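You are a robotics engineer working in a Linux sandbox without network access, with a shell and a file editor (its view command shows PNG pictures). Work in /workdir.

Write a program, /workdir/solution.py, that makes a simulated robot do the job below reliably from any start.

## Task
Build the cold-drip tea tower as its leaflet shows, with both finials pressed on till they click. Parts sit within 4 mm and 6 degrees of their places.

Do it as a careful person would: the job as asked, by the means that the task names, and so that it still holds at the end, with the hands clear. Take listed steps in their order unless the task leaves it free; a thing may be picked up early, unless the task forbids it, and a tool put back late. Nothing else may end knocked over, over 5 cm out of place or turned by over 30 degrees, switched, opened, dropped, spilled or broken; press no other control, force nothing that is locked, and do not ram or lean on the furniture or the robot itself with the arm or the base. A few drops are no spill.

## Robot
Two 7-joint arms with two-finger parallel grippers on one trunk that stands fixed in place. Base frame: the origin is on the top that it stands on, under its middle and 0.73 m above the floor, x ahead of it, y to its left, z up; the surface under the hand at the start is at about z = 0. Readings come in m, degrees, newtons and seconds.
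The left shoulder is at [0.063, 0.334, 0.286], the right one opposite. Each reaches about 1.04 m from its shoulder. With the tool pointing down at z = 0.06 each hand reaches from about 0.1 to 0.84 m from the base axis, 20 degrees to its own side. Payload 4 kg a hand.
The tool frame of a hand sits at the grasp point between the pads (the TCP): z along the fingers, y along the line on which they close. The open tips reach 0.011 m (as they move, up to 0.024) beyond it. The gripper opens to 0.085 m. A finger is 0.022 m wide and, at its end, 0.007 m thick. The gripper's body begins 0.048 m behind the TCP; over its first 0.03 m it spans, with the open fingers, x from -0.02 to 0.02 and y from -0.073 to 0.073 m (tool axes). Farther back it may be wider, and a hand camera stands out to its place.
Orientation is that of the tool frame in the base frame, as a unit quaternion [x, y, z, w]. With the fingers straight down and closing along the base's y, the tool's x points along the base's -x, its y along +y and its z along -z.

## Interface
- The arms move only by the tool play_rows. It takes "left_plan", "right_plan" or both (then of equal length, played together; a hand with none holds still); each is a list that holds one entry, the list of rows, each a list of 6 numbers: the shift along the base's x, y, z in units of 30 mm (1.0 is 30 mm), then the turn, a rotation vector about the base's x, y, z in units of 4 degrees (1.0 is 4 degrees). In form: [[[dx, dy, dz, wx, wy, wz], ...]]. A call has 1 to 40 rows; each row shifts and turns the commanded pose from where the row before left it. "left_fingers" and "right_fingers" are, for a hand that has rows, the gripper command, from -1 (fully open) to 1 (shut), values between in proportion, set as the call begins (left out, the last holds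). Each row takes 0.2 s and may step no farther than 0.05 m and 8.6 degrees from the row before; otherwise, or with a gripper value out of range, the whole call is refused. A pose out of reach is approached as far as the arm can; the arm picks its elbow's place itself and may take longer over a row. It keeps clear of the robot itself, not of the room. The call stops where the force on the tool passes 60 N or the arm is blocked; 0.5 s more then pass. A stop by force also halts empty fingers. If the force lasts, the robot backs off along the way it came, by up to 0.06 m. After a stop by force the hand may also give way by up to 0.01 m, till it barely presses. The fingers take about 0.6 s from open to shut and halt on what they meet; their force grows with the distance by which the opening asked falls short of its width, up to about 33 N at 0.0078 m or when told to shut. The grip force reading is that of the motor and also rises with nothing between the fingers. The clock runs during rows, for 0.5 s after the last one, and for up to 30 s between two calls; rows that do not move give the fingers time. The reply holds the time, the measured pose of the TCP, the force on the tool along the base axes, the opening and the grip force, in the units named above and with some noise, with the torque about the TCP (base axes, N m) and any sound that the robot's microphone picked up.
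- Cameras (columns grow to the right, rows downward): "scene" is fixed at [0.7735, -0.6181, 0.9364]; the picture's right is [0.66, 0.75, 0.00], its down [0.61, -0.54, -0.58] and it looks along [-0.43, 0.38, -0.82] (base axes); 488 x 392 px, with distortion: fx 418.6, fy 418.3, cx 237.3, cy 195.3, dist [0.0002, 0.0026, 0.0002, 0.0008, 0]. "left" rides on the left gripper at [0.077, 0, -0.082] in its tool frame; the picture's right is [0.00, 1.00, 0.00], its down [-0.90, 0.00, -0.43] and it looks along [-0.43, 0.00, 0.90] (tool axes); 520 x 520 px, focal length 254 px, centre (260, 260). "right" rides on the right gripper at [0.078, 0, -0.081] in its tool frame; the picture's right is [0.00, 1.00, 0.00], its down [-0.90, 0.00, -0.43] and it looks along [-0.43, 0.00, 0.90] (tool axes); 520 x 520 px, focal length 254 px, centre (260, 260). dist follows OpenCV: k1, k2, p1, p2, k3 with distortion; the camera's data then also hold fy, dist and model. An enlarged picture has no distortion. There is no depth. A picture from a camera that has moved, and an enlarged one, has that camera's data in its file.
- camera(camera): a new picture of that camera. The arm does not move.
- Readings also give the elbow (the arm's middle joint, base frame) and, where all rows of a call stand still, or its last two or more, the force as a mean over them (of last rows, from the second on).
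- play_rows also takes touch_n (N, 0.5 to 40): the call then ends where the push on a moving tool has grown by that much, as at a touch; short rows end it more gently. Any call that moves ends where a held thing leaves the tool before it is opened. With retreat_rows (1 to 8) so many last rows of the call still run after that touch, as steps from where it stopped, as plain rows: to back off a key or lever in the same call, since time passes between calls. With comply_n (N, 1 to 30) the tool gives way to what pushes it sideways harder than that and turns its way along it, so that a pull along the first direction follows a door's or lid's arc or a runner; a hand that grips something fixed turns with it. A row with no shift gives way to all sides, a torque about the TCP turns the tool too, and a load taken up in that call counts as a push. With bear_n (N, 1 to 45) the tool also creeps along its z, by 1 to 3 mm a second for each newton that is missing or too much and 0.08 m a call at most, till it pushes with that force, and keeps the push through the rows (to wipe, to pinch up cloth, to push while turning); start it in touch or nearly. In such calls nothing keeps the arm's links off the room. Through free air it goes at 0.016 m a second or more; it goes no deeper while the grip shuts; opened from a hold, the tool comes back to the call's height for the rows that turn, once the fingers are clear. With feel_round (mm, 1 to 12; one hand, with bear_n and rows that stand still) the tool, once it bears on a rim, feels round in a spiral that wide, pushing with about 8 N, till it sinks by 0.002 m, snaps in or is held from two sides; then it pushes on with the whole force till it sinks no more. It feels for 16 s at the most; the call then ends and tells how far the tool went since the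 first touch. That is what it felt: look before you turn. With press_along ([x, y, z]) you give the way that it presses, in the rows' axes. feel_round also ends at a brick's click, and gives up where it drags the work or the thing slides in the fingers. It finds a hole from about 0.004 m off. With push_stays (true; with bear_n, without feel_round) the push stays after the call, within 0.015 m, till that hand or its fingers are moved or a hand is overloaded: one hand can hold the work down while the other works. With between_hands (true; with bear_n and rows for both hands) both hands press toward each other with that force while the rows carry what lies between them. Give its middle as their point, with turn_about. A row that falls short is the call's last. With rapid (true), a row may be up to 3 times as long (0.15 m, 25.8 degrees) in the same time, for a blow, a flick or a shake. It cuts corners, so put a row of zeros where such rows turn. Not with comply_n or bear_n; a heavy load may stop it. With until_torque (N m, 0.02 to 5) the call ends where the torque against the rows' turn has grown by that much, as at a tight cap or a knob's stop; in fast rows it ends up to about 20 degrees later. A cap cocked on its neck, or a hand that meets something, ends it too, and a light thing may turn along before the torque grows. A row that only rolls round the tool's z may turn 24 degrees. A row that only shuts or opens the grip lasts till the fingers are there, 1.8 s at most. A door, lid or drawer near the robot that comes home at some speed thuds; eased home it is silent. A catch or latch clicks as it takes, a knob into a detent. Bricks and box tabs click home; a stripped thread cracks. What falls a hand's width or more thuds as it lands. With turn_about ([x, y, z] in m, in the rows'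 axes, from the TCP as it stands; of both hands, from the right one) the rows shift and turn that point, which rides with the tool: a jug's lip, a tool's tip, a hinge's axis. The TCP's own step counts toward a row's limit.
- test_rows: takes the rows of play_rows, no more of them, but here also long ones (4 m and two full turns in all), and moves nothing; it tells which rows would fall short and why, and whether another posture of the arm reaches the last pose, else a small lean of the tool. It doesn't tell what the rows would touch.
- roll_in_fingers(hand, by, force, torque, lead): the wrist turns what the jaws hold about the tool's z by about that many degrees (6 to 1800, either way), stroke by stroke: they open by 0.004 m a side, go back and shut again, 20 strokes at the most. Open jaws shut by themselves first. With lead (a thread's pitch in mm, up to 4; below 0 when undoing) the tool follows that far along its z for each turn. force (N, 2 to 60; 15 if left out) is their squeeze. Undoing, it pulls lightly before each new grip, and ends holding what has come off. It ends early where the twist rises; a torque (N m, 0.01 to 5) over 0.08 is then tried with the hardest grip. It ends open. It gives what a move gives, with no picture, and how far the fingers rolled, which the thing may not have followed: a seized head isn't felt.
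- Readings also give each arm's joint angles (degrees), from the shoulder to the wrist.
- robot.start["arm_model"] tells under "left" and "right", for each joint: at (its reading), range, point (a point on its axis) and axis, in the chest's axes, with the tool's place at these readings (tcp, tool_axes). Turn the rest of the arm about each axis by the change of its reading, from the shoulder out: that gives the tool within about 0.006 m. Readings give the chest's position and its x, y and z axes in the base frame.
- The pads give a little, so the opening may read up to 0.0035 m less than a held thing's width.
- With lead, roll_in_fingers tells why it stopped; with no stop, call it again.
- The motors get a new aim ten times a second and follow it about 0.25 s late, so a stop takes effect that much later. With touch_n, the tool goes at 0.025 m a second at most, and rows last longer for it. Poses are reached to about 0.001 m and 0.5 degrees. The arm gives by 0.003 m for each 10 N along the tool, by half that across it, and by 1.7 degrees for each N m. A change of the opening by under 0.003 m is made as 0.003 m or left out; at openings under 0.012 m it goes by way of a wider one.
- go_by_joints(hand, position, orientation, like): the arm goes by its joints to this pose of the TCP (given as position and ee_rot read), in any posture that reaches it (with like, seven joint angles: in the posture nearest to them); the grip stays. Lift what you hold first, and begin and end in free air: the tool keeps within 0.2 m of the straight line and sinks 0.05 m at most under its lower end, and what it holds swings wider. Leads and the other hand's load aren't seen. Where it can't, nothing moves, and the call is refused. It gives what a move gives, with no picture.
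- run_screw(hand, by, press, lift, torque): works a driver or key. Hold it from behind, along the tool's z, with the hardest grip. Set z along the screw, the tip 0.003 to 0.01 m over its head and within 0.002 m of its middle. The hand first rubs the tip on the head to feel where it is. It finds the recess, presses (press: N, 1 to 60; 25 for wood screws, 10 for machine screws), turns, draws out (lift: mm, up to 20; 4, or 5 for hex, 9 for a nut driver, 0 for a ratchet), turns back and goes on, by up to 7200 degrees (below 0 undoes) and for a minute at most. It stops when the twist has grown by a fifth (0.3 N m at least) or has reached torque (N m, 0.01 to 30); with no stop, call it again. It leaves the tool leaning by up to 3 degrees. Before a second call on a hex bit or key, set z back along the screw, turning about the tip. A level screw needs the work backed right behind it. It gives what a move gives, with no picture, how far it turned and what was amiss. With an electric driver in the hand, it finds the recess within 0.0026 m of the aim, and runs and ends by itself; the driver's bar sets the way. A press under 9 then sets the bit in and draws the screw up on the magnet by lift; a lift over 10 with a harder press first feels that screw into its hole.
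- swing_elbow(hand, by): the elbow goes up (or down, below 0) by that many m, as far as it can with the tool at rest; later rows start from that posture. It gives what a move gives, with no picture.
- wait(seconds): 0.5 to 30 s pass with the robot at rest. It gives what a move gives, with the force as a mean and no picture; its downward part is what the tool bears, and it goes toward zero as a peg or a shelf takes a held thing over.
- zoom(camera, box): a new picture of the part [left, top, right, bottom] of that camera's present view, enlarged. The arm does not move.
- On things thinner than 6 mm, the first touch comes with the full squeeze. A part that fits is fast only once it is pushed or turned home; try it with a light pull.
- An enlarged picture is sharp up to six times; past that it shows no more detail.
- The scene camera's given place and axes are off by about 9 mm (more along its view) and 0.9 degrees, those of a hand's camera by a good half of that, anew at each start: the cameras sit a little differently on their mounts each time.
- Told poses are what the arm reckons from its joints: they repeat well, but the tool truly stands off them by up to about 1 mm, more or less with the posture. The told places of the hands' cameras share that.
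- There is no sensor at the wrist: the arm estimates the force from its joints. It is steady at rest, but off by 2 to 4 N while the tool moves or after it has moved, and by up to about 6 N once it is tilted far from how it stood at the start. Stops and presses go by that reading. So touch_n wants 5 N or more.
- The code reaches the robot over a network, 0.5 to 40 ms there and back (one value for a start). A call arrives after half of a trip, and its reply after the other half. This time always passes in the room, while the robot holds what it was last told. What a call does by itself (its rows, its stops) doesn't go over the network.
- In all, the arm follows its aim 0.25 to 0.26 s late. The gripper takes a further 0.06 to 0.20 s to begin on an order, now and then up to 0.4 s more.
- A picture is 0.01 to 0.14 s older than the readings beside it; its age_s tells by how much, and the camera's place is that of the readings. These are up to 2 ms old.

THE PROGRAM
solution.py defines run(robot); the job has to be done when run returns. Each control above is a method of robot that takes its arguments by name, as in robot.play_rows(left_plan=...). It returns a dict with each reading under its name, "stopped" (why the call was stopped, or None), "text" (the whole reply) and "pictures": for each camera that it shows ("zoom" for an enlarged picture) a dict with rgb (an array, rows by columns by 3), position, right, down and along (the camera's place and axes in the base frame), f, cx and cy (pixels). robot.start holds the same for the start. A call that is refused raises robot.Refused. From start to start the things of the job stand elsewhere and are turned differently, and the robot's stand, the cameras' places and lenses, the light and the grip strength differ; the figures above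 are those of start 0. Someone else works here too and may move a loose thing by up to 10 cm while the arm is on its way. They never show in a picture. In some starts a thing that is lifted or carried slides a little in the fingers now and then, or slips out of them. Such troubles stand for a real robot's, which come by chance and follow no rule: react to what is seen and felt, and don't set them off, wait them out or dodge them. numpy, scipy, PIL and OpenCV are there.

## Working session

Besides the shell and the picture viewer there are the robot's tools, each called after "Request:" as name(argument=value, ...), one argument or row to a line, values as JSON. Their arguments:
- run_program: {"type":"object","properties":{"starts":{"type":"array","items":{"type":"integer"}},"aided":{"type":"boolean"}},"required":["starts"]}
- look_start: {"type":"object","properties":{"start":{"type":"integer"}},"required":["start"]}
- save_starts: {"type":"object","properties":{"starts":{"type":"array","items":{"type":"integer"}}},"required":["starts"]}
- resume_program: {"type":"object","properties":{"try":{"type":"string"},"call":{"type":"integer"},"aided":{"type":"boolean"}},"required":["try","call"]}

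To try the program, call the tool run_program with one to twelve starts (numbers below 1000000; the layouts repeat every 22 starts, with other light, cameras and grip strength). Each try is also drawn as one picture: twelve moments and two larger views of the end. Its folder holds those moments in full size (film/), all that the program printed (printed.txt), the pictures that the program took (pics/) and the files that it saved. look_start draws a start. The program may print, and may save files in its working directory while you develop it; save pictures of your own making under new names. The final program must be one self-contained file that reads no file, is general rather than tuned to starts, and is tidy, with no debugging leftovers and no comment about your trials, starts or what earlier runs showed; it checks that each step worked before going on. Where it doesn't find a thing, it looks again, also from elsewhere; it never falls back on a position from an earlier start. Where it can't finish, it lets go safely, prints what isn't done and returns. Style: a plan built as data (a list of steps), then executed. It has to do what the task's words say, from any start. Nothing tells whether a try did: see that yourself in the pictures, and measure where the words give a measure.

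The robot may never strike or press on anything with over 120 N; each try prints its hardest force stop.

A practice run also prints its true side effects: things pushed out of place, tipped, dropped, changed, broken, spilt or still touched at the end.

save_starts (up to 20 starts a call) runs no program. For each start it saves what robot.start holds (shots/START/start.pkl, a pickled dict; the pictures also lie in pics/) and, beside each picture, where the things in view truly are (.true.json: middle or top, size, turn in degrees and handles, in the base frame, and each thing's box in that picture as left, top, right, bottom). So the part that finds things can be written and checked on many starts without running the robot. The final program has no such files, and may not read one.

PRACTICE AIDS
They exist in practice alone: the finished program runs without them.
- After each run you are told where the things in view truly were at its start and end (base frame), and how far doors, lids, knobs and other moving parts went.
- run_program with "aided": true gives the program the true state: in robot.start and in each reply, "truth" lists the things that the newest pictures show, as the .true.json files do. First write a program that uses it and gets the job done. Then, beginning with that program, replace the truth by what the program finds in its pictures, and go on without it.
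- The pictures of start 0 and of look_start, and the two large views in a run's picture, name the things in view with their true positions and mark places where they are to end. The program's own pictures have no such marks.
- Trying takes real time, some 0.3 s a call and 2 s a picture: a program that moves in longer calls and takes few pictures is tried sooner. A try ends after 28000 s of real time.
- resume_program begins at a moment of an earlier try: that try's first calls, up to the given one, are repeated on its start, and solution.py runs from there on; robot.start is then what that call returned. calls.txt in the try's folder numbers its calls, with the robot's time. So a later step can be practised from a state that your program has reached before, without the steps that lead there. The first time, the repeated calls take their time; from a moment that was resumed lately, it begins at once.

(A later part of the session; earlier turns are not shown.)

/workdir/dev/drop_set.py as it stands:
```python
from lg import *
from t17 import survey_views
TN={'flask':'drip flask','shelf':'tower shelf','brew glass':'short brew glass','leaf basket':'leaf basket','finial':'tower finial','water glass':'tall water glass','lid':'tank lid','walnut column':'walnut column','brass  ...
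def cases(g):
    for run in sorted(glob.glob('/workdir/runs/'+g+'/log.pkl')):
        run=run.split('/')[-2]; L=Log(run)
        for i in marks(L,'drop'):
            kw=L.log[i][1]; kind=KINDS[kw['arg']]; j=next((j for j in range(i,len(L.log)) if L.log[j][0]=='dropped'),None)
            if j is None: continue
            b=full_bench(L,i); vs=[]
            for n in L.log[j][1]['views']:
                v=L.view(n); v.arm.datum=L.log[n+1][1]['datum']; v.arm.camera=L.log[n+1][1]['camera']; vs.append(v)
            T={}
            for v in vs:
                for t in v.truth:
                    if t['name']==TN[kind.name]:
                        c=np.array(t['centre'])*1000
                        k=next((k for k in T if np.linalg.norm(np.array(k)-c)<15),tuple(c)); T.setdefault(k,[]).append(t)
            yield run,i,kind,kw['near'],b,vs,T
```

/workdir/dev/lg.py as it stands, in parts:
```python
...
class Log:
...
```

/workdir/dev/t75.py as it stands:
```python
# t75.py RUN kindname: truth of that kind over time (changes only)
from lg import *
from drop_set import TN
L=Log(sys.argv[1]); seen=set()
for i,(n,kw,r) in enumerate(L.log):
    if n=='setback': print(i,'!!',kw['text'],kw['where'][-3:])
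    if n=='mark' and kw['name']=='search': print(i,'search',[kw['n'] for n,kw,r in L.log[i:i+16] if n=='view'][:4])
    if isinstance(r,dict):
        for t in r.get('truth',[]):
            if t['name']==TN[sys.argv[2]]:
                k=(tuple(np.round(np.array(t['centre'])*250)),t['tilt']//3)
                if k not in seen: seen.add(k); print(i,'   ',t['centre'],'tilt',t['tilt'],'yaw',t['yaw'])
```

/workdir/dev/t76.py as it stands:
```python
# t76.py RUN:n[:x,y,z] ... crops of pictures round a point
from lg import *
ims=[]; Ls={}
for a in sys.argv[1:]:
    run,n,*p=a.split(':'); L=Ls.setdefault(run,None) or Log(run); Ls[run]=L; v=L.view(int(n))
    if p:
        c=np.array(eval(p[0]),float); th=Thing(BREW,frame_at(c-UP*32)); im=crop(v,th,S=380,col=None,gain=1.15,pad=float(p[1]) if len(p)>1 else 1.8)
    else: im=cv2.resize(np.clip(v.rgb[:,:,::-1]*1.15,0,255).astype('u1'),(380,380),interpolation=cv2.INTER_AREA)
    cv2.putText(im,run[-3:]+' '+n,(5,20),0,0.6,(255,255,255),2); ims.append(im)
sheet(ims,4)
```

```bash
cd /workdir/dev; python t75.py 050_start443 'flask' | head -20; python t75.py 050_start443 'walnut column' | head -24; python lg.py 050_start443 330 900 | grep -v " zoom \| camera \| fit fit\| fit review" | cut -c1-150 | head -150
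```

```text
7     [0.201, 0.05, 0.04] tilt 0 yaw -69.0
156 search [160, 163, 166]
175     [0.201, 0.051, 0.04] tilt 0 yaw -69.0
176     [0.201, 0.051, 0.111] tilt 0 yaw -69.0
178     [0.248, -0.089, 0.188] tilt 0 yaw -32.0
179     [0.291, -0.008, 0.031] tilt 89 yaw 5.0
180     [0.344, -0.003, 0.029] tilt 90 yaw -175.0
181     [0.348, -0.003, 0.029] tilt 90 yaw -175.0
182 !! the flask is not where it was ['go', 'arrive', 'check_hold']
184 search [186, 189, 192, 195]
258     [0.347, -0.003, 0.079] tilt 91 yaw -175.0
260     [0.283, -0.297, 0.208] tilt 1 yaw -93.0
261     [0.283, -0.296, 0.145] tilt 1 yaw -93.0
263     [0.283, -0.297, 0.113] tilt 1 yaw -93.0
268     [0.333, -0.347, 0.104] tilt 1 yaw -93.0
273     [0.308, -0.321, 0.088] tilt 1 yaw -93.0
294     [0.307, -0.322, 0.072] tilt 1 yaw -93.0
296     [0.308, -0.322, 0.056] tilt 1 yaw -93.0
305     [0.587, -0.208, 0.125] tilt 17 yaw -2.0
309 !! the walnut column is not where it was ['pick', 'take_hold', 'sight']
1     [0.658, -0.264, 0.067] tilt 0 yaw 144.0
1     [0.598, -0.22, 0.067] tilt 0 yaw 144.0
156 search [160, 163, 166]
182 !! the flask is not where it was ['go', 'arrive', 'check_hold']
184 search [186, 189, 192, 195]
305     [0.659, -0.264, 0.067] tilt 0 yaw 139.0
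305     [0.614, -0.214, 0.067] tilt 12 yaw 138.0
309 !! the walnut column is not where it was ['pick', 'take_hold', 'sight']
311 search [313, 317, 320, 323]
312     [0.61, -0.214, 0.067] tilt 8 yaw 138.0
416 !! the walnut column is not where it was ['pick', 'take_hold', 'sight']
418 search [420, 423, 426, 429]
478     [0.659, -0.265, 0.143] tilt 0 yaw 139.0
480     [0.283, -0.394, 0.18] tilt 0 yaw -176.0
485     [0.249, -0.333, 0.14] tilt 0 yaw -176.0
490     [0.266, -0.364, 0.125] tilt 0 yaw -176.0
511     [0.265, -0.363, 0.11] tilt 0 yaw -176.0
513     [0.266, -0.363, 0.083] tilt 0 yaw -176.0
545     [0.605, -0.215, 0.067] tilt 3 yaw 138.0
546     [0.603, -0.216, 0.067] tilt 0 yaw 138.0
547 !! the right hand was held up: stopped in row 15 (right hand): the force on the tool changed by as much as was asked; the commanded pose now lies on the row's line, as far along as the tool got ['take_hold', 'slide', 'arrive']
550 search [554]
561 !! the walnut column is not where it was ['pick', 'take_hold', 'sight']
563 search [565, 568, 571, 574]
405 ## seat panel 2: seat the walnut column (first)
406 ## pick 
407 play l 28  t277 [416.4 460.  431.4  20.   -0.2] o85.3 f [-1. -0. -0.] q3 24  
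408 play r 16 {'fingers': 0.11} t282 [ 600.6 -206.6  197.5  -39.9   15. ] o38.3 f [ 1.  0. -0.] q3 7  
415    fit sight walnut column 1 q 0.29 [-0.  0.  0.] [-0. -0. -0.]
416 !! {'text': 'the walnut column is not where it was', 'where': ['seat', 'fetch', '_pick', 'pick', 'take_hold', 'sight']}
417 ## recover the walnut column is not where it was
418 ## search 
419 play r 4 {'fingers': -1.0} t286 [ 604.9 -214.5  263.8  -62.1   15. ] o84.7 f [ 1.  1. -1.] q3 11  
422 play r 12 {'fingers': -1.0} t289 [ 478.  -234.   233.9   13.   -15.1] o84.7 f [ 2. -1.  0.] q3 -1  
425 play r 4 {'fingers': -1.0} t290 [ 541.1 -220.3  278.    13.    -0.2] o84.7 f [ 1. -0.  1.] q3 -0  
428 play r 12 {'fingers': -1.0} t293 [ 601.3 -197.   264.9   88.2   15.1] o84.7 f [ 0. -1. -1.] q3 -12  
457 ## seat panel 2: seat the walnut column (first)
458 ## pick 
459 play r 15 {'fingers': 0.11} t307 [ 662.  -264.7  175.6  -15.1   14.8] o38.3 f [1. 2. 0.] q3 1  
462    fit sight walnut column 1 q 0.88 [ 0.1 -0.5  0. ] [0. 0. 0.]
465    fit <genexpr> brass column 1 q 0.69 [ 0.6 -0.1  0. ] [0. 0. 0.]
466    fit <genexpr> drip needle 1 q 0.56 [ 1.9 -1.4  0. ] [0. 0. 0.]
467 play r 1 {'touch_n': 8} t308 [ 660.9 -264.7  175.   -15.    15.1] o38.3 f [ 1. -1. -0.] q3 1  
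470    fit sight walnut column 1 q 0.89 [0.1 0.1 0. ] [0. 0. 0.]
471 play r 1  t309 [ 661.  -264.7  175.2  -15.    15. ] o38.3 f [ 1. -1. -0.] q3 1  
472 play r 16 {'touch_n': 8} t313 [ 660.9 -264.2   98.8  -15.    15.1] o38.3 f [ 2. -0. -0.] q3 1  
475    fit sight walnut column 1 q 0.86 [-0.1  0.1  0. ] [0. 0. 0.]
476 play r 1  t314 [ 660.9 -264.3   99.1  -15.    15. ] o38.3 f [ 2. -0. -0.] q3 1  
477 play r 1 {'fingers': 1.0} t315 [ 660.9 -264.2   99.1  -15.    15. ] o19.7 f [ 2. -0. -0.] q3 1  
478 play r 8  t317 [ 660.8 -264.4  174.8  -15.1   15.2] o19.7 f [ 2.  0. -2.] q3 1  
479 ## line_up 
480 play r 19  t322 [ 285.1 -392.4  212.9   29.7   15.1] o19.7 f [ 1. -1. -1.] q3 -5  
483    fit sight_tower base 2 q 0.57 [-0.4  0.7  0. ] [0.  0.  0.1]
484    fit sight_tower base 2 q 0.57 [-0.4  0.7  0. ] [0.  0.  0.1]
485 play r 9  t324 [ 249.9 -331.6  172.3   29.7   15.1] o19.7 f [ 3.  1. -1.] q3 -11  
488    fit sight_tower base 2 q 0.57 [-0.3 -0.1 -0.6] [0. 0. 0.]
489    fit sight_tower base 2 q 0.57 [-0.3 -0.1 -0.6] [0. 0. 0.]
490 play r 10  t327 [ 267.5 -362.3  157.5   29.7   15. ] o19.7 f [ 2.  0. -1.] q3 -7  
493    fit sight_tower base 2 q 0.53 [-0.1  0.1  0. ] [ 0.  0. -0.]
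494    fit sight_tower base 2 q 0.53 [-0.1  0.1  0. ] [ 0.  0. -0.]
510    fit line_up base 1 q 0.81 [-0.  0.  0.] [ 0.  0. -0.]
511 play r 3 {'touch_n': 14} t330 [ 266.9 -361.4  142.5   29.7   15.1] o19.7 f [ 2.  1. -1.] q3 -7  
512 ## lower 
513 play r 11 {'touch_n': 8} t333 [ 267.4 -362.1  115.1   29.6   14.8] o19.7 f [-0.  1. -0.] q3 -7 stopped in row 11 (right hand): the force on the t 
514 wait r 0 {'seconds': 1} t334 [ 267.5 -362.1  115.1   29.8   14.8] o19.7 f [-0.  0. -1.] q3 -7  
515 ## let_go 
516 play r 1 {'fingers': 0.11} t336 [ 267.5 -362.1  115.1   29.8   14.8] o38.3 f [ 0.  1. -1.] q3 -7  
517 play r 7  t337 [ 266.7 -361.6  182.3   29.7   14.7] o38.3 f [ 2. -0. -2.] q3 -8  
520    fit inspect walnut column 1 q 0.90 [0.1 0.3 0. ] [0. 0. 0.]
521 ## seat panel 2: seat the walnut column (second)
522 ## pick 
523 play r 17 {'fingers': 0.11} t343 [ 613.6 -212.7  175.6    5.3   15. ] o38.3 f [ 2. -1.  0.] q3 -3  
530    fit sight walnut column 1 q 0.90 [-0.1 -0.   0. ] [ 0. -0.  0.]
533    fit <genexpr> brass column 1 q 0.73 [0.6 0.6 0. ] [0. 0. 0.]
534    fit <genexpr> drip needle 1 q 0.42 [ 2.  -0.3  0. ] [0. 0. 0.]
535    fit <genexpr> drip needle 1 q 0.42 [ 2.  -0.3  0. ] [0. 0. 0.]
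538    fit sight drip needle 1 q 0.47 [ 1.4 -0.2  0. ] [0. 0. 0.]
539 play r 1 {'touch_n': 8} t345 [ 613.5 -213.1  174.4    5.3   15. ] o38.3 f [ 1. -0. -0.] q3 -3  
543    fit sight walnut column 1 q 0.91 [-0.2 -0.   0. ] [0. 0. 0.]
544 play r 1  t346 [ 613.5 -213.1  174.4    5.3   15. ] o38.3 f [ 1. -0. -0.] q3 -3  
545 play r 16 {'touch_n': 8} t350 [ 613.7 -212.   118.1    4.9   14.6] o38.3 f [-1.  0. -0.] q3 -3 stopped in row 15 (right hand): the force on the t 
546 wait r 0 {'seconds': 1} t351 [ 613.7 -212.   118.4    4.9   14.6] o38.3 f [-1.  0. -0.] q3 -3  
547 !! {'text': "the right hand was held up: stopped in row 15 (right hand): the force on the tool changed by as much as was asked; the commanded pose
548 ## recover the right hand was held up: stopped in row 15 (right hand): the force on the tool changed by as much as was asked; the commanded pose n
549 play r 13 {'touch_n': 15} t354 [ 613.7 -212.1  178.     4.9   14.5] o38.3 f [ 0.  0. -1.] q3 -3  
550 ## search 
551 ## seat panel 2: seat the walnut column (second)
552 ## pick 
553 play r 6 {'fingers': 0.11} t357 [ 612.  -211.7  175.1   35.2   15.1] o38.3 f [ 0. -1. -1.] q3 -7  
560    fit sight walnut column 1 q 0.35 [-0.8 -0.8  0. ] [-0.  0.  0.]
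561 !! {'text': 'the walnut column is not where it was', 'where': ['seat', 'fetch', '_pick', 'pick', 'take_hold', 'sight']}
562 ## recover the walnut column is not where it was
563 ## search 
564 play r 15 {'fingers': -1.0} t362 [ 613.4 -222.   264.3  -63.1   15.1] o85.3 f [ 1.  0. -0.] q3 7  
567 play r 12 {'fingers': -1.0} t365 [ 487.4 -240.   233.6   12.2  -15.1] o85.3 f [ 3.  1. -0.] q3 -6  
570 play r 4 {'fingers': -1.0} t367 [ 549.7 -225.   278.1   12.1    0.1] o85.3 f [ 1. -1. -2.] q3 -5  
573 play r 12 {'fingers': -1.0} t370 [ 609.7 -204.3  264.8   87.    15.1] o85.3 f [ 3.  1. -1.] q3 -16  
604 ## seat panel 2: seat the walnut column (second)
605 ## pick 
606 play r 15 {'fingers': 0.11} t384 [ 604.4 -216.1  175.3  -15.2   14.9] o38.3 f [ 2. -2. -2.] q3 -0  
609    fit sight walnut column 1 q 0.84 [ 0.6 -0.3  0. ] [0. 0. 0.]
612    fit <genexpr> brass column 1 q 0.70 [-1.6 -0.3  0. ] [0. 0. 0.]
613    fit <genexpr> brass column 1 q 0.76 [0.6 0.3 0. ] [0. 0. 0.]
614    fit <genexpr> drip needle 1 q 0.60 [-1.7  0.3  0. ] [0. 0. 0.]
615 play r 1 {'touch_n': 8} t385 [ 604.4 -215.9  175.4  -14.9   14.8] o38.3 f [ 2. -2. -2.] q3 -0  
618    fit sight walnut column 1 q 0.86 [-0.1  0.2  0. ] [0. 0. 0.]
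619 play r 1  t386 [ 604.4 -215.9  175.4  -14.9   14.8] o38.3 f [ 2. -2. -2.] q3 -0  
620 play r 16 {'touch_n': 8} t390 [ 605.2 -216.   118.9  -15.    14.8] o38.3 f [ 0. -1.  1.] q3 -0 stopped in row 15 (right hand): the force on the t 
621 wait r 0 {'seconds': 1} t391 [ 605.2 -216.   118.8  -15.    15.2] o38.3 f [ 2.  0. -1.] q3 -0  
622 !! {'text': "the right hand was held up: stopped in row 15 (right hand): the force on the tool changed by as much as was asked; the commanded pose
623 ## recover the right hand was held up: stopped in row 15 (right hand): the force on the tool changed by as much as was asked; the commanded pose n
624 play r 12 {'touch_n': 15} t394 [ 604.7 -215.6  178.6  -14.9   15.3] o38.3 f [ 3.  1. -2.] q3 -0  
625 ## search 
626 ## seat panel 2: seat the walnut column (second)
627 ## pick 
628 play r 11 {'fingers': 0.11} t397 [ 603.1 -212.6  175.5   60.2   15.3] o38.3 f [ 3.  0. -2.] q3 -11  
631    fit sight walnut column 1 q 0.83 [-0.2  0.7  0. ] [0. 0. 0.]
634    fit <genexpr> brass column 1 q 0.67 [1.1 1.3 0. ] [0. 0. 0.]
635    fit <genexpr> drip needle 1 q 0.56 [-0.9 -0.5  0. ] [0. 0. 0.]
636 play r 1 {'touch_n': 8} t398 [ 603.  -211.5  175.4   60.1   15.3] o38.3 f [ 3. -1. -2.] q3 -10  
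639    fit sight walnut column 1 q 0.85 [ 0.2 -0.4  0. ] [0. 0. 0.]
640 play r 1  t399 [ 603.1 -212.8  175.    60.    15.3] o38.3 f [ 3.  0. -1.] q3 -10  
641 play r 16 {'touch_n': 8} t402 [ 603.7 -212.3  121.6   60.    15.3] o38.9 f [ 1. -1.  1.] q3 -10 stopped in row 14 (right hand): the force on the t
642 wait r 0 {'seconds': 1} t404 [ 603.7 -212.4  121.7   60.    15.3] o38.9 f [ 1. -1.  0.] q3 -10  
643 !! {'text': "the right hand was held up: stopped in row 14 (right hand): the force on the tool changed by as much as was asked; the commanded pose
644 ## recover the right hand was held up: stopped in row 14 (right hand): the force on the tool changed by as much as was asked; the commanded pose n
645 play r 13 {'touch_n': 15} t407 [ 603.4 -212.6  181.5   60.1   15.2] o38.3 f [ 2.  0. -2.] q3 -10  
646 ## search 
647 ## seat panel 2: seat the walnut column (second)
648 ## pick 
649 play r 16 {'fingers': 0.11} t411 [ 604.9 -217.3  175.1  -45.2   14.7] o38.3 f [ 0. -1. -2.] q3 5  
652    fit sight walnut column 1 q 0.89 [-0.1 -0.5  0. ] [0. 0. 0.]
655    fit <genexpr> brass column 1 q 0.70 [ 0.8 -0.   0. ] [0. 0. 0.]
656    fit <genexpr> brass column 1 q 0.77 [0.4 0.2 0. ] [0. 0. 0.]
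657 play r 1 {'touch_n': 8} t412 [ 604.8 -217.2  175.2  -45.2   14.8] o38.3 f [ 2. -0. -1.] q3 5  
660    fit sight walnut column 1 q 0.90 [ 0.2 -0.2  0. ] [0. 0. 0.]
661 play r 1  t413 [ 604.8 -217.2  175.3  -45.2   14.8] o38.3 f [ 2.  0. -1.] q3 5  
662 play r 16 {'touch_n': 8} t417 [ 604.  -217.1   98.3  -44.8   15. ] o38.3 f [ 2. -2.  1.] q3 4  
665    fit sight walnut column 1 q 0.86 [-0.1  0.1  0. ] [0. 0. 0.]
666 play r 1  t418 [ 604.1 -217.1   98.7  -44.8   14.8] o38.3 f [ 2. -2.  1.] q3 4  
667 play r 1 {'fingers': 1.0} t419 [ 604.1 -217.1   98.6  -44.8   14.8] o20.0 f [ 1. -2.  1.] q3 4  
668 play r 8  t421 [ 604.5 -217.3  175.5  -44.8   14.8] o20.0 f [-0. -0. -2.] q3 5  
669 ## line_up 
670 play r 5  t423 [ 585.8 -227.4  237.9  -37.3   15. ] o20.0 f [ 2. -1. -0.] q3 4  
671 play r 2 {'fingers': 0.34} t424 [ 548.5 -243.   241.4  -22.3   14.7] o28.4 f [ 0. -0. -1.] q3 1  
672 play r 1 {'fingers': 1.0} t425 [ 548.5 -242.9  241.6  -22.3   14.7] o0.0 f [-0. -1. -1.] q3 1  
673 wait r 0 {'seconds': 1} t426 [ 548.5 -242.9  241.6  -22.3   14.7] o0.0 f [-0. -1. -1.] q3 1  
674 !! {'text': 'the walnut column is not where it was', 'where': ['seat', '<genexpr>', 'offer', 'line_up', 'overlook', 'go', 'arrive', 'check_hold']}
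675 ## recover the walnut column is not where it was
676 ## search 
677 play r 8 {'fingers': -1.0} t429 [ 579.6 -311.7  253.6  -64.8   30.2] o85.3 f [ 3.  0. -1.] q3 6  
680 play r 13 {'fingers': -1.0} t432 [ 424.1 -264.1  233.    10.1  -15.1] o85.3 f [ 1.  0. -2.] q3 -4  
683 play r 4 {'fingers': -1.0} t434 [ 486.3 -253.1  278.1   10.    -0. ] o85.3 f [ 1. -1. -1.] q3 -4  
686 play r 12 {'fingers': -1.0} t437 [ 553.9 -165.   253.6   85.5   30.2] o85.3 f [ 1.  1. -0.] q3 -13  
720 ## seat panel 2: seat the walnut column (second)
721 ## pick 
722 play r 9 {'fingers': 0.11} t452 [ 572.2 -316.8  171.    81.8  -23.5] o37.7 f [ 2.  1. -1.] q3 -33  
723 go_b r 0  t454 [ 572.6 -316.9  170.5   81.7  -23.6] o37.7 f [ 3. -1. -0.] q3 -1  
724 play r 2 {'fingers': 0.11} t455 [ 571.5 -335.5  159.7   81.5  -29.9] o37.7 f [ 0. -0. -1.] q3 -4  
727    fit sight walnut column 1 q 0.65 [-0.1 -0.5  0. ] [-0.  0.  0.]
729    fit sight walnut column 1 q 0.78 [ 0.1 -0.3  0. ] [ 0.  0. -0.]
732    fit <genexpr> brass column 1 q 0.62 [ 0.7 -0.8  0. ] [0. 0. 0.]
733    fit <genexpr> drip needle 1 q 0.50 [-0.1  0.3  0. ] [0. 0. 0.]
734 play r 13 {'touch_n': 8} t460 [ 570.5 -335.7   99.7   81.4  -29.9] o37.7 f [ 3. -0. -0.] q3 -6  
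737    fit sight walnut column 1 q 0.71 [ 0.   0.3 -0. ] [ 0. -0.  0.]
739    fit sight walnut column 1 q 0.81 [ 0.1 -0.1  0. ] [-0. -0. -0.]
740 play r 1  t461 [ 570.7 -335.8  100.    81.4  -29.8] o37.7 f [ 3. -0. -0.] q3 -6  
741 play r 11 {'touch_n': 8} t464 [ 570.8 -335.8   49.3   81.4  -29.9] o37.7 f [0. 0. 0.] q3 -6  
745    fit sight walnut column 1 q 0.84 [ 0.1 -0.1  0. ] [ 0.  0. -0.]
746 play r 1  t465 [ 570.7 -335.7   49.2   81.4  -29.8] o37.7 f [0. 0. 0.] q3 -6  
747 play r 1 {'fingers': 1.0} t466 [ 570.6 -335.7   49.2   81.4  -29.8] o20.0 f [0. 0. 0.] q3 -6  
748 play r 6  t468 [ 570.9 -335.7   98.9   81.4  -29.8] o20.0 f [ 2. -1. -1.] q3 -5  
749 ## line_up 
750 play r 18  t472 [ 389.8 -268.   251.2   74.7   59.8] o20.0 f [ 2.  1. -1.] q3 12  
```

```bash
cd /workdir/dev; cat src/55_find.py
```

```text
# ---------------------------------------------------------------- finding things by their colour

# Brightness, red against green and green against blue, as logarithms against the table's, and their spreads.
SHADES = [
    ("table", (0, 0, 0), (0.15, 0.03, 0.045)),
    ("table", (-0.3, 0.05, 0.05), (0.2, 0.035, 0.05)),
    ("beech", (0.2, -0.06, -0.06), (0.08, 0.02, 0.03)),
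    ("glass", (-0.14, -0.13, -0.13), (0.14, 0.06, 0.055)),
    ("slate", (-0.47, -0.2, -0.32), (0.18, 0.035, 0.04)),
    ("walnut", (-0.48, 0.17, 0.02), (0.24, 0.06, 0.12)),
    ("walnut", (-0.2, 0.04, -0.18), (0.16, 0.06, 0.08)),
    ("brass", (-0.2, 0.06, 0.55), (0.45, 0.15, 0.25)),
    ("leaves", (-0.92, -0.23, -0.13), (0.2, 0.06, 0.08)),
    ("paper", (0.35, -0.19, -0.3), (0.25, 0.04, 0.05)),
    ("paper", (0.1, -0.17, -0.27), (0.3, 0.05, 0.06)),
    ("other", (-0.8, -0.1, -0.15), (0.6, 0.25, 0.25)),
]
TINTS = sorted({tint for tint, _, _ in SHADES})
# The tints that speak for each look; a glint on glass is as white as paper.
LOOKS = {tint: {tint} for tint in TINTS} | {"glass": {"glass", "paper"}, "grey": {"slate", "paper", "leaves", "other"},
                                            "not wood": {*TINTS} - {"table", "beech"}}
VOTES = np.array([[tint in tints for tints in LOOKS.values()] for tint in TINTS], float)
CELL, LAYER = 4, 8
GRID = np.mgrid[-240:900:CELL, -760:520:CELL, :1][..., 0].transpose(1, 2, 0).astype(float)


def tint_shares(view, blocks):
    """For each pixel the share, in percent, that each tint has in it; all zero where one of the blocks shows."""
    logs = np.log(cv2.GaussianBlur(view.rgb.astype(np.float32), None, 0.7) + 4)
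    shades = np.dstack([logs.mean(2), logs[..., 0] - logs[..., 1], logs[..., 1] - logs[..., 2]])
    wooden = (np.abs(shades - [5.2, 0.3, 0.4]) < [0.85, 0.2, 0.2]).all(2)
    shares = np.zeros((*wooden.shape, len(TINTS)), np.float32)
    if wooden.any():
        shades -= np.median(shades[wooden], axis=0)
        for tint, mean, spread in SHADES:
            odds = np.exp(-0.5 * (((shades - mean) / spread) ** 2).sum(2)) / np.prod(spread) ** 0.7
            shares[..., TINTS.index(tint)] += odds + 1e-3 * (tint == "other")
        shares /= shares.sum(2, keepdims=True)
    pixels = (np.mgrid[:104, :104].T + 0.5) * len(wooden) / 104
    rays = unit(np.dstack([pixels - view.centre, np.full((104, 104), view.focal)])) @ view.frame[:3, :3].T
    far = view.eye + rays * view.eye[2] / np.maximum(-rays[..., 2:], 0.1)
    hidden = np.any([block.hides(view.eye, far, 3) for block in view.fingers + view.load + blocks], axis=0)
    shares[cv2.resize(hidden.astype(np.uint8), wooden.shape, interpolation=cv2.INTER_NEAREST) > 0] = 0
    return np.round(100 * shares).astype(np.uint8)


def probes(kind, lying, stress):
    """Points in a part, with weights that sum to 1, and points just beside it, with weights that sum to -1.

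    The weights grow with a power of the part's radius there.
    """
    if kind.slab:
        spread = np.array(list(itertools.product(np.linspace(-1, 1, 8), np.linspace(-1, 1, 8))))
        rim = spread[np.abs(spread).max(1) == 1]
        flat = np.vstack([spread * np.subtract(kind.slab[:2], 5), rim * np.add(kind.slab[:2], 8)])
        weights = np.append(np.full(len(spread), 1 / len(spread)), np.full(len(rim), -1 / len(rim)))
        return np.column_stack([flat, np.full(len(flat), kind.slab[2])]), weights
    heights = np.linspace(2 if lying or kind.tint == "glass" else max(kind.grip_low - 8, 2), kind.height - 2, 8)
    radii = np.interp(heights, *np.transpose(kind.profile)[::-1])
    weights = radii ** stress / (radii ** stress).sum()
    rings = [*zip(0.6 * radii, heights, weights), *zip(radii + 8, heights, -weights * (1 - 0.3 * lying))]
    rings += [(3, -7, -0.15), (3, kind.height + 7, -0.15)] * lying
    return np.vstack([circle(r, z, count=8) for r, z, _ in rings]), np.repeat([ring[2] / 8 for ring in rings], 8)


class Survey:
    """What several views together show of the room over the table, besides some blocks that are known."""

    def __init__(self, views, blocks, screens=None):
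        self.views, self.screens = views, blocks if screens is None else screens
        self.shares = [tint_shares(view, blocks) for view in views]
        self.layers = {}

    def layer(self, tint, z):
        """Over GRID, how much the views speak for a tint at a height: from -0.3 to 0.7, and 0 where unseen."""
        z = LAYER * round(z / LAYER)
        if z not in self.layers:
            total = np.zeros((*GRID.shape[:2], len(TINTS)), np.float32)
            for view, shares in zip(self.views, self.shares):
                pixels = view.project(GRID + UP * z)
                shown = view.shows(pixels)
                columns, rows = np.round(pixels[shown]).astype(int).T
                total[shown] += shares[rows, columns]
            seen = total.sum(2, keepdims=True)
            votes = total @ VOTES
            self.layers[z] = np.round(100 * (votes - 0.3 * seen) / (seen + 100)).astype(np.int8)
        return self.layers[z][..., list(LOOKS).index(tint)] * np.float32(0.01)

    def table_edge(self):
        """The frame of the table's front edge, where the wood ends to the robot's left or ahead."""
        wood = (self.layer("table", 0) + self.layer("beech", 0)).ravel()
        seen = wood != 0
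        drops = []
        for heading in range(10, 120):
            strips = np.clip(GRID.reshape(-1, 3)[seen] @ level(heading) // CELL, 0, 160).astype(int)
            summed = np.cumsum(np.bincount(strips, wood[seen] + 0.1, 161))
            drops += [(2 * summed[i] - summed[i - 10] - summed[i + 10], heading, i + 1) for i in range(60, 150)]
        _, heading, strip = max(drops)
        return frame_at(level(heading) * strip * CELL, heading - 90)

    def candidates(self, kind, stance, allowed, few, stress=2):
        """The few best places (score, thing) for a part that rests so, among the allowed cells of GRID."""
        lying = stance[0] % 180 != 0
        points, weights = probes(kind, lying, stress)
        tint = "not wood" if lying and (kind.tint in ("glass", "leaves") or not stress) else kind.tint
        span = 360 if lying else 180 if kind.slab else 1
        frames = [stood(kind, stance, np.zeros(3), heading)
                  for heading in np.arange(0, span, np.clip(450 / max(kind.radius, kind.height / 2), 3, 15))]
        best, which, found = np.zeros(GRID.shape[:2]), np.zeros(GRID.shape[:2], int), []
        for index, frame in enumerate(frames):
            score = sum(weight * np.roll(self.layer(tint, point[2]), -np.rint(point[:2] / CELL).astype(int), (0, 1))
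                        for weight, point in zip(weights.tolist(), placed(frame, points)))
            better = allowed & (score > best)
            best[better], which[better] = score[better], index
        while len(found) < few and best.max() > 0.08:
            cell = np.unravel_index(best.argmax(), best.shape)
            thing = Thing(kind, frame_at(GRID[cell]) @ frames[which[cell]])
            found.append((best[cell], thing))
            best[np.linalg.norm(GRID - GRID[cell], axis=2) < max(30, 1.5 * kind.girth)] = 0
        return found

    def tumbled(self, thing, known, stress):
        """Near a rod, the place and attitude (score, thing) for which the tints and the known things speak most."""
        kind, chance = thing.kind, np.random.default_rng(0)
        (points, weights), grip = probes(kind, True, stress), UP * kind.grip_lying
        points = np.vstack([points, np.linspace(0, UP * kind.height, 8)])
        near = [other for other in known if np.linalg.norm(other.middle - thing.middle) < other.kind.radius + 150]
        tint = "not wood" if kind is NEEDLE else kind.tint
        volume = np.dstack([self.layer(tint, z) for z in range(0, LOOSE_HEIGHT, LAYER)])
        pivots, turns = np.tile(placed(thing.frame, grip), (1500, 1)), Rotation.identity(1500)
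        for shift, turn in zip(np.geomspace(20, 1, 7), np.geomspace(90, 1.5, 7)):
            pivots = pivots + chance.normal(0, shift, pivots.shape)
            turns = Rotation.from_rotvec(chance.normal(0, turn, pivots.shape), degrees=True) * turns
            spread = pivots[:, None] + (points - grip) @ turns.as_matrix().transpose(0, 2, 1)
            votes = map_coordinates(volume, ((spread[:, :-8] - GRID[0, 0]) / [CELL, CELL, LAYER]).T, order=1)
            scores = weights @ votes - unrest(spread[:, -8:], near)
            best = np.argsort(-scores)[:50].repeat(30)
            pivots, turns = pivots[best], turns[best]
        return scores.max(), Thing(kind, aimed(pivots[0], turns[0].apply(UP)) @ frame_at(-grip))

    def sharpest(self, point, few=7):
        """The few views that show a point the largest."""
        views = [view for view in self.views if view.shows(view.project(point), 10)
                 and not any(block.hides(view.eye, point) for block in view.fingers + self.screens)]
        return sorted(views, key=lambda view: np.linalg.norm(view.eye - point))[:few]

    def places(self, kind, few, allowed, known, any_way):
        """Likely places (score, thing) for a part, in its usual stance or in any way that it may have fallen."""
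        places = [place for stance in kind.stances[:None if any_way else 1]
                  for place in self.candidates(kind, stance, allowed, few)]
        if any_way and kind in RODS:
            likeliest = sorted(places, key=lambda place: -place[0])[:few]
            places += [self.tumbled(thing, known, 1) for _, thing in likeliest]
        if any_way and kind is NEEDLE:          # its head may be hard to tell from what it lies on, but not its stem
            stems = self.candidates(kind, kind.stances[-1], allowed, 2, stress=0)
            places += [self.tumbled(thing, known, 0) for _, thing in stems]
        return [place for place in places if place[0] > 0.15]

    def fits(self, kind, few, allowed, known, any_way):
        """The likely places of a part, fitted to the views (quality, score, thing); the best ones also propped up."""
        reach, fits = np.clip(0.6 * kind.radius, 8, 16), []
        for score, thing in self.places(kind, few, allowed, known, any_way):
            fits.append((fit_loose(self.sharpest(thing.middle), thing, reach, self.screens), score, thing))
        for _, score, thing in sorted(fits, key=lambda each: -each[0] - each[1])[:few - 1]:
            props = [other for other in known if other.gap_to(thing) < 10]
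            if any_way and props and kind not in RODS:
                thing = thing.copy()
                fits.append((fit_propped(self.sharpest(thing.middle), thing, props, self.screens), score, thing))
        return fits

    def find(self, kinds, allowed, known, any_way, mistaken):
        """As many parts of these kinds as the views plainly show in the allowed cells, apart from the known things.

        A place counts for less each time that it has already proved mistaken.
        """
        rated, kinds, found = [], list(kinds), []
        for kind in dict.fromkeys(kinds):
            for quality, score, thing in self.fits(kind, kinds.count(kind) + 3, allowed, known, any_way):
                quality -= 0.1 * sum(old.kind is kind and thing.apart(old) < 10 for old in mistaken)
                if quality > 0.3 and all(block.distance(thing.middle) > 0 for block in self.screens):
                    thing.views = tuple(self.sharpest(thing.middle, 4)) if thing.tumbled else ()
                    doubt = 0.08 * thing.tumbled + 0.25 / max(len(self.sharpest(thing.middle)), 1)
                    rated.append((quality + score / 4 - doubt, thing))
        for _, thing in sorted(rated, key=lambda pair: -pair[0]):
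            if thing.kind in kinds and not any(overlap(thing, other) for other in known + found):
                kinds.remove(thing.kind)
                found.append(thing)
        return found


def unrest(lines, known):
    """A handicap for rods, given as points along them, that would hover or cut into something.

    A rod rests with both its halves on the table or on known things, unless it is stuck in the rack.
    """
    def gaps(things):
        return np.min([lines[..., 2]] + [block.distance(lines) for thing in things for block in thing.blocks()], axis=0)

    racks, others = gaps(t for t in known if t.kind is RACK), gaps(t for t in known if t.kind is not RACK)
    hover = np.maximum(np.minimum(racks, others).reshape(len(lines), 2, -1).min(2) - 14, 0).sum(1)
    return 0.01 * (hover * ((racks > 0) | (lines[..., 2] < 3)).all(1) - np.minimum(others.min(1), 0))


def overlap(a, b):
    """Whether two things would have to share their room; rods may lean on one another, or stand in the rack."""
    depth = 3 if a.kind is b.kind or {a.kind, b.kind} <= RODS | {RACK} else 6

    def inside(thing, other):
        points = np.linspace(thing.foot, thing.top, 9)
        if not {a.kind, b.kind} <= RODS | {RACK}:
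            points = np.vstack([points, thing.points])
        return (np.min([block.distance(points) for block in other.blocks()], axis=0) < -depth).sum()

    for part, holder in ((a, b), (b, a)):
        if holder.kind in (REST, RAIL):
            return False
        if holder.kind is RACK and part.kind in RODS:
            return inside(part, holder) > 2 * (part.foot[2] > 3)
    return inside(a, b) + inside(b, a) > 0
```

```bash
cd /workdir/dev; python lg.py 050_start443 291 312 | cut -c1-210; python - <<'E'
from lg import *
L=Log('050_start443')
for i in range(294,310):
    m,k,r=L.log[i]
    if isinstance(r,dict) and 'truth' in r:
        print(i,m,[(t['name'],t['centre']) for t in r['truth'] if 'flask' in t['name']], r.get('left_wrist_force'),r.get('left_gripper_force'))
E
python t76.py 050_start443:301 050_start443:306 2>&1 | tail -3
```

```text
291    fit fit_held flask 1 q 0.38 [-0.1  0.1  6.4] [ 0. -0.  0.]
292    fit fit_held flask 1 q 0.45 [-1.4 -0.7  0.7] [ 0.  -3.2  0. ]
293    fit line_up base 1 q 0.87 [-0.  0.  0.] [ 0.  0. -0.]
294 play l 4 {'touch_n': 14} t235 [ 312.1 -317.7   65.4  224.7  -46.3] o56.3 f [-1. -1.  0.] q3 -3  
295 ## lower 
296 play l 7 {'touch_n': 8} t237 [ 312.5 -317.8   49.9  224.6  -46.7] o56.3 f [-2.  2.  7.] q3 -3  
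297 ## let_go 
298 play l 1 {'fingers': -0.79} t239 [ 312.7 -317.4   49.8  224.5  -46.8] o76.8 f [-2. -0.  1.] q3 -4  
299 play l 6  t240 [ 312.4 -317.9  104.5  224.6  -45.8] o76.8 f [ 1.  0. -1.] q3 -3  
300 zoom left [169, 258, 336, 425]
302    fit inspect flask 1 q 0.61 [-1.1 -2.8  0. ] [0. 0. 0.]
303 ## seat panel 2: seat the walnut column (first)
304 ## pick 
305 play l 17 {'fingers': 0.11} t245 [ 594.  -217.7  174.5  -45.2  -14.9] o44.4 f [-4.  2. -1.] q3 38  
306 zoom left [208, 235, 300, 327]
308    fit sight walnut column 1 q 0.45 [8.3 2.8 0. ] [0. 0. 0.]
309 !! {'text': 'the walnut column is not where it was', 'where': ['seat', 'fetch', '_pick', 'pick', 'take_hold', 'sight']}
310 ## recover the walnut column is not where it was
311 ## search 
294 play_rows [('drip flask', [0.307, -0.322, 0.072])] [-1.2, -0.9, 0.4] 35.7
296 play_rows [('drip flask', [0.308, -0.322, 0.056])] [-2.3, 2.2, 7.2] 35.5
298 play_rows [('drip flask', [0.308, -0.322, 0.056])] [-1.8, -0.3, 0.7] 0.1
299 play_rows [('drip flask', [0.308, -0.322, 0.056])] [1.3, 0.4, -1.3] 0.0
300 zoom [('drip flask', [0.308, -0.322, 0.056])] None None
305 play_rows [('drip flask', [0.587, -0.208, 0.125])] [-3.8, 1.7, -0.9] 21.1
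306 zoom [('drip flask', [0.588, -0.208, 0.125])] None None
    name,kw,r=s.log[n]; s.state(n); a=s.arms[kw['camera']]; info=s.log[n+1][1]; a.mount=info["mount"]; a.datum=info.get("datum",a.datum); a.camera=info.get("camera",a.camera)
                                      ~~~~~~^^^^^^^^^^^^^^
TypeError: unhashable type: 'numpy.ndarray'
```

```bash
cd /workdir/dev; python t75.py 050_start457 'flask' | head -14;  python lg.py 050_start457 150 420 | grep -v " zoom \| camera \| fit review\| play " | cut -c1-130 | awk '!/fit fit/ || $7>0.42' | head -50; python t75.py 050_start440 'leaf basket' | head -14; python t75.py 050_start450 'flask' | head -14
```

```text
1     [0.315, -0.065, 0.04] tilt 0 yaw 112.0
151 search [157, 160, 164]
174     [0.316, -0.065, 0.11] tilt 0 yaw 112.0
176     [0.336, -0.012, 0.11] tilt 0 yaw 111.0
177     [0.341, 0.004, 0.04] tilt 0 yaw 111.0
180 !! the flask is not where it was ['go', 'arrive', 'check_hold']
183 search [185, 188, 191, 194]
246     [0.34, 0.004, 0.11] tilt 0 yaw 110.0
248     [0.351, 0.08, 0.062] tilt 0 yaw 65.0
250 !! the flask is not where it was ['go', 'arrive', 'check_hold']
253 search [255, 258, 261, 264]
434 !! the flask is not where it was ['shift', 'examine', 'sight']
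436 search [441, 444, 448]
604 !! the flask is not where it was ['shift', 'examine', 'sight']
150    fit fits column rack 1 q 0.32 [-9.2 -7.4  0. ] [ 0.   0.  -3.5]
151 ## search 
152 ## seat panel 2: seat the flask
153 ## pick 
155 go_b l 0  t151 [221.8 674.8 430.1  65.2  -0.3] o85.3 f [-0. -1.  1.] q3 1  
159    fit sight flask 1 q 0.66 [-0.3  0.7  0. ] [0. 0. 0.]
162    fit <genexpr> water glass 1 q 0.55 [0.  0.1 0. ] [0. 0. 0.]
166    fit sight flask 1 q 0.69 [-0.3 -0.6  0. ] [0. 0. 0.]
171    fit sight flask 1 q 0.69 [-0.1 -0.1  0. ] [0. 0. 0.]
175 ## line_up 
179 wait r 0 {'seconds': 1} t171 [352.4  42.7 125.5  44.3  15. ] o0.0 f [-1. -0.  2.] q3 7  
180 !! {'text': 'the flask is not where it was', 'where': ['seat', '<genexpr>', 'offer', 'line_up', 'overlook', 'go', 'arrive', 'c
181 ## recover the flask is not where it was
183 ## search 
208    fit fits flask 1 q 0.50 [0.5 0.1 0. ] [0. 0. 0.]
217    fit fit_propped flask 1 q 0.52 [-0.2 -0.1  1. ] [-0.4  0.2 -0. ]
218    fit fit_propped flask 1 q 0.45 [ 4.2  1.5 -5.8] [ 1.3 -8.9  0.1]
222    fit fit_tumbled flask 1 q 0.52 [ 0.1  0.1 -0. ] [ 0.2 -0.1 -0. ]
227 ## seat panel 2: seat the flask
228 ## pick 
232    fit sight flask 1 q 0.64 [ 0.1 -0.6  0. ] [0. 0. 0.]
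238    fit sight flask 1 q 0.67 [-0. -0.  0.] [0. 0. 0.]
243    fit sight flask 1 q 0.68 [ 0.  -0.2  0. ] [0. 0. 0.]
247 ## line_up 
249 wait r 0 {'seconds': 1} t210 [360.2  72.  128.9  43.8  14.7] o0.0 f [0. 0. 0.] q3 10  
250 !! {'text': 'the flask is not where it was', 'where': ['seat', '<genexpr>', 'offer', 'line_up', 'overlook', 'go', 'arrive', 'c
251 ## recover the flask is not where it was
253 ## search 
286 go_b l 0  t246 [ 89.2 148.7 369.2 -40.1  14.9] o85.3 f [-1. -0.  3.] q3 -3  
293 go_b l 0  t258 [220.5 674.7 429.3  64.8  -0.4] o85.3 f [-0. -1.  0.] q3 1  
351 go_b l 0  t300 [529.8 294.3 368.5 -59.6  -0.1] o85.3 f [-1. -1.  2.] q3 -1  
358 go_b l 0  t309 [ 31.1 148.  370.6 220.   15. ] o85.3 f [ 0. -0.  1.] q3 -5  
365 go_b l 0  t323 [410.2 494.1 424.8   9.5   0.1] o85.3 f [ 0. -1.  1.] q3 2  
1     [0.209, 0.097, 0.024] tilt 0 yaw 168.0
154 search [158, 161, 164]
180 !! the flask is not where it was ['go', 'arrive', 'check_hold']
183 search [185, 188, 191, 194]
223 !! no clear path for the left hand ['overlook', 'go', 'refuse']
227 search [233]
237 !! the flask is not where it was ['pick', 'take_hold', 'sight']
240 search [242, 245, 248, 251]
461 !! the walnut column is not where it was ['slide', 'arrive', 'check_hold']
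463 search [465, 468, 471, 474]
660 !! the brew glass is not where it was ['slide', 'arrive', 'check_hold']
663 search [665, 668, 671, 674]
695 !! the brew glass is not where it was ['pick', 'take_hold', 'sight']
698 search [700, 703, 706, 709]
1     [0.403, 0.089, 0.04] tilt 0 yaw 47.0
157 search [162, 166, 171]
175     [0.402, 0.09, 0.04] tilt 0 yaw 47.0
176     [0.402, 0.089, 0.111] tilt 0 yaw 47.0
178     [0.402, 0.059, 0.189] tilt 0 yaw 46.0
179     [0.357, 0.17, 0.033] tilt 103 yaw 12.0
180     [6.961, -3.751, -60.726] tilt 85 yaw 64.0
182 !! the flask is not where it was ['go', 'arrive', 'check_hold']
184 search [186, 189, 192, 195]
358 !! no flask was found ['seat', 'fetch']
360 search [363, 366, 369, 372]
488 !! no flask was found ['seat', 'fetch']
490 search [493, 496, 499, 502]
614 !! no flask was found ['seat', 'fetch']
```

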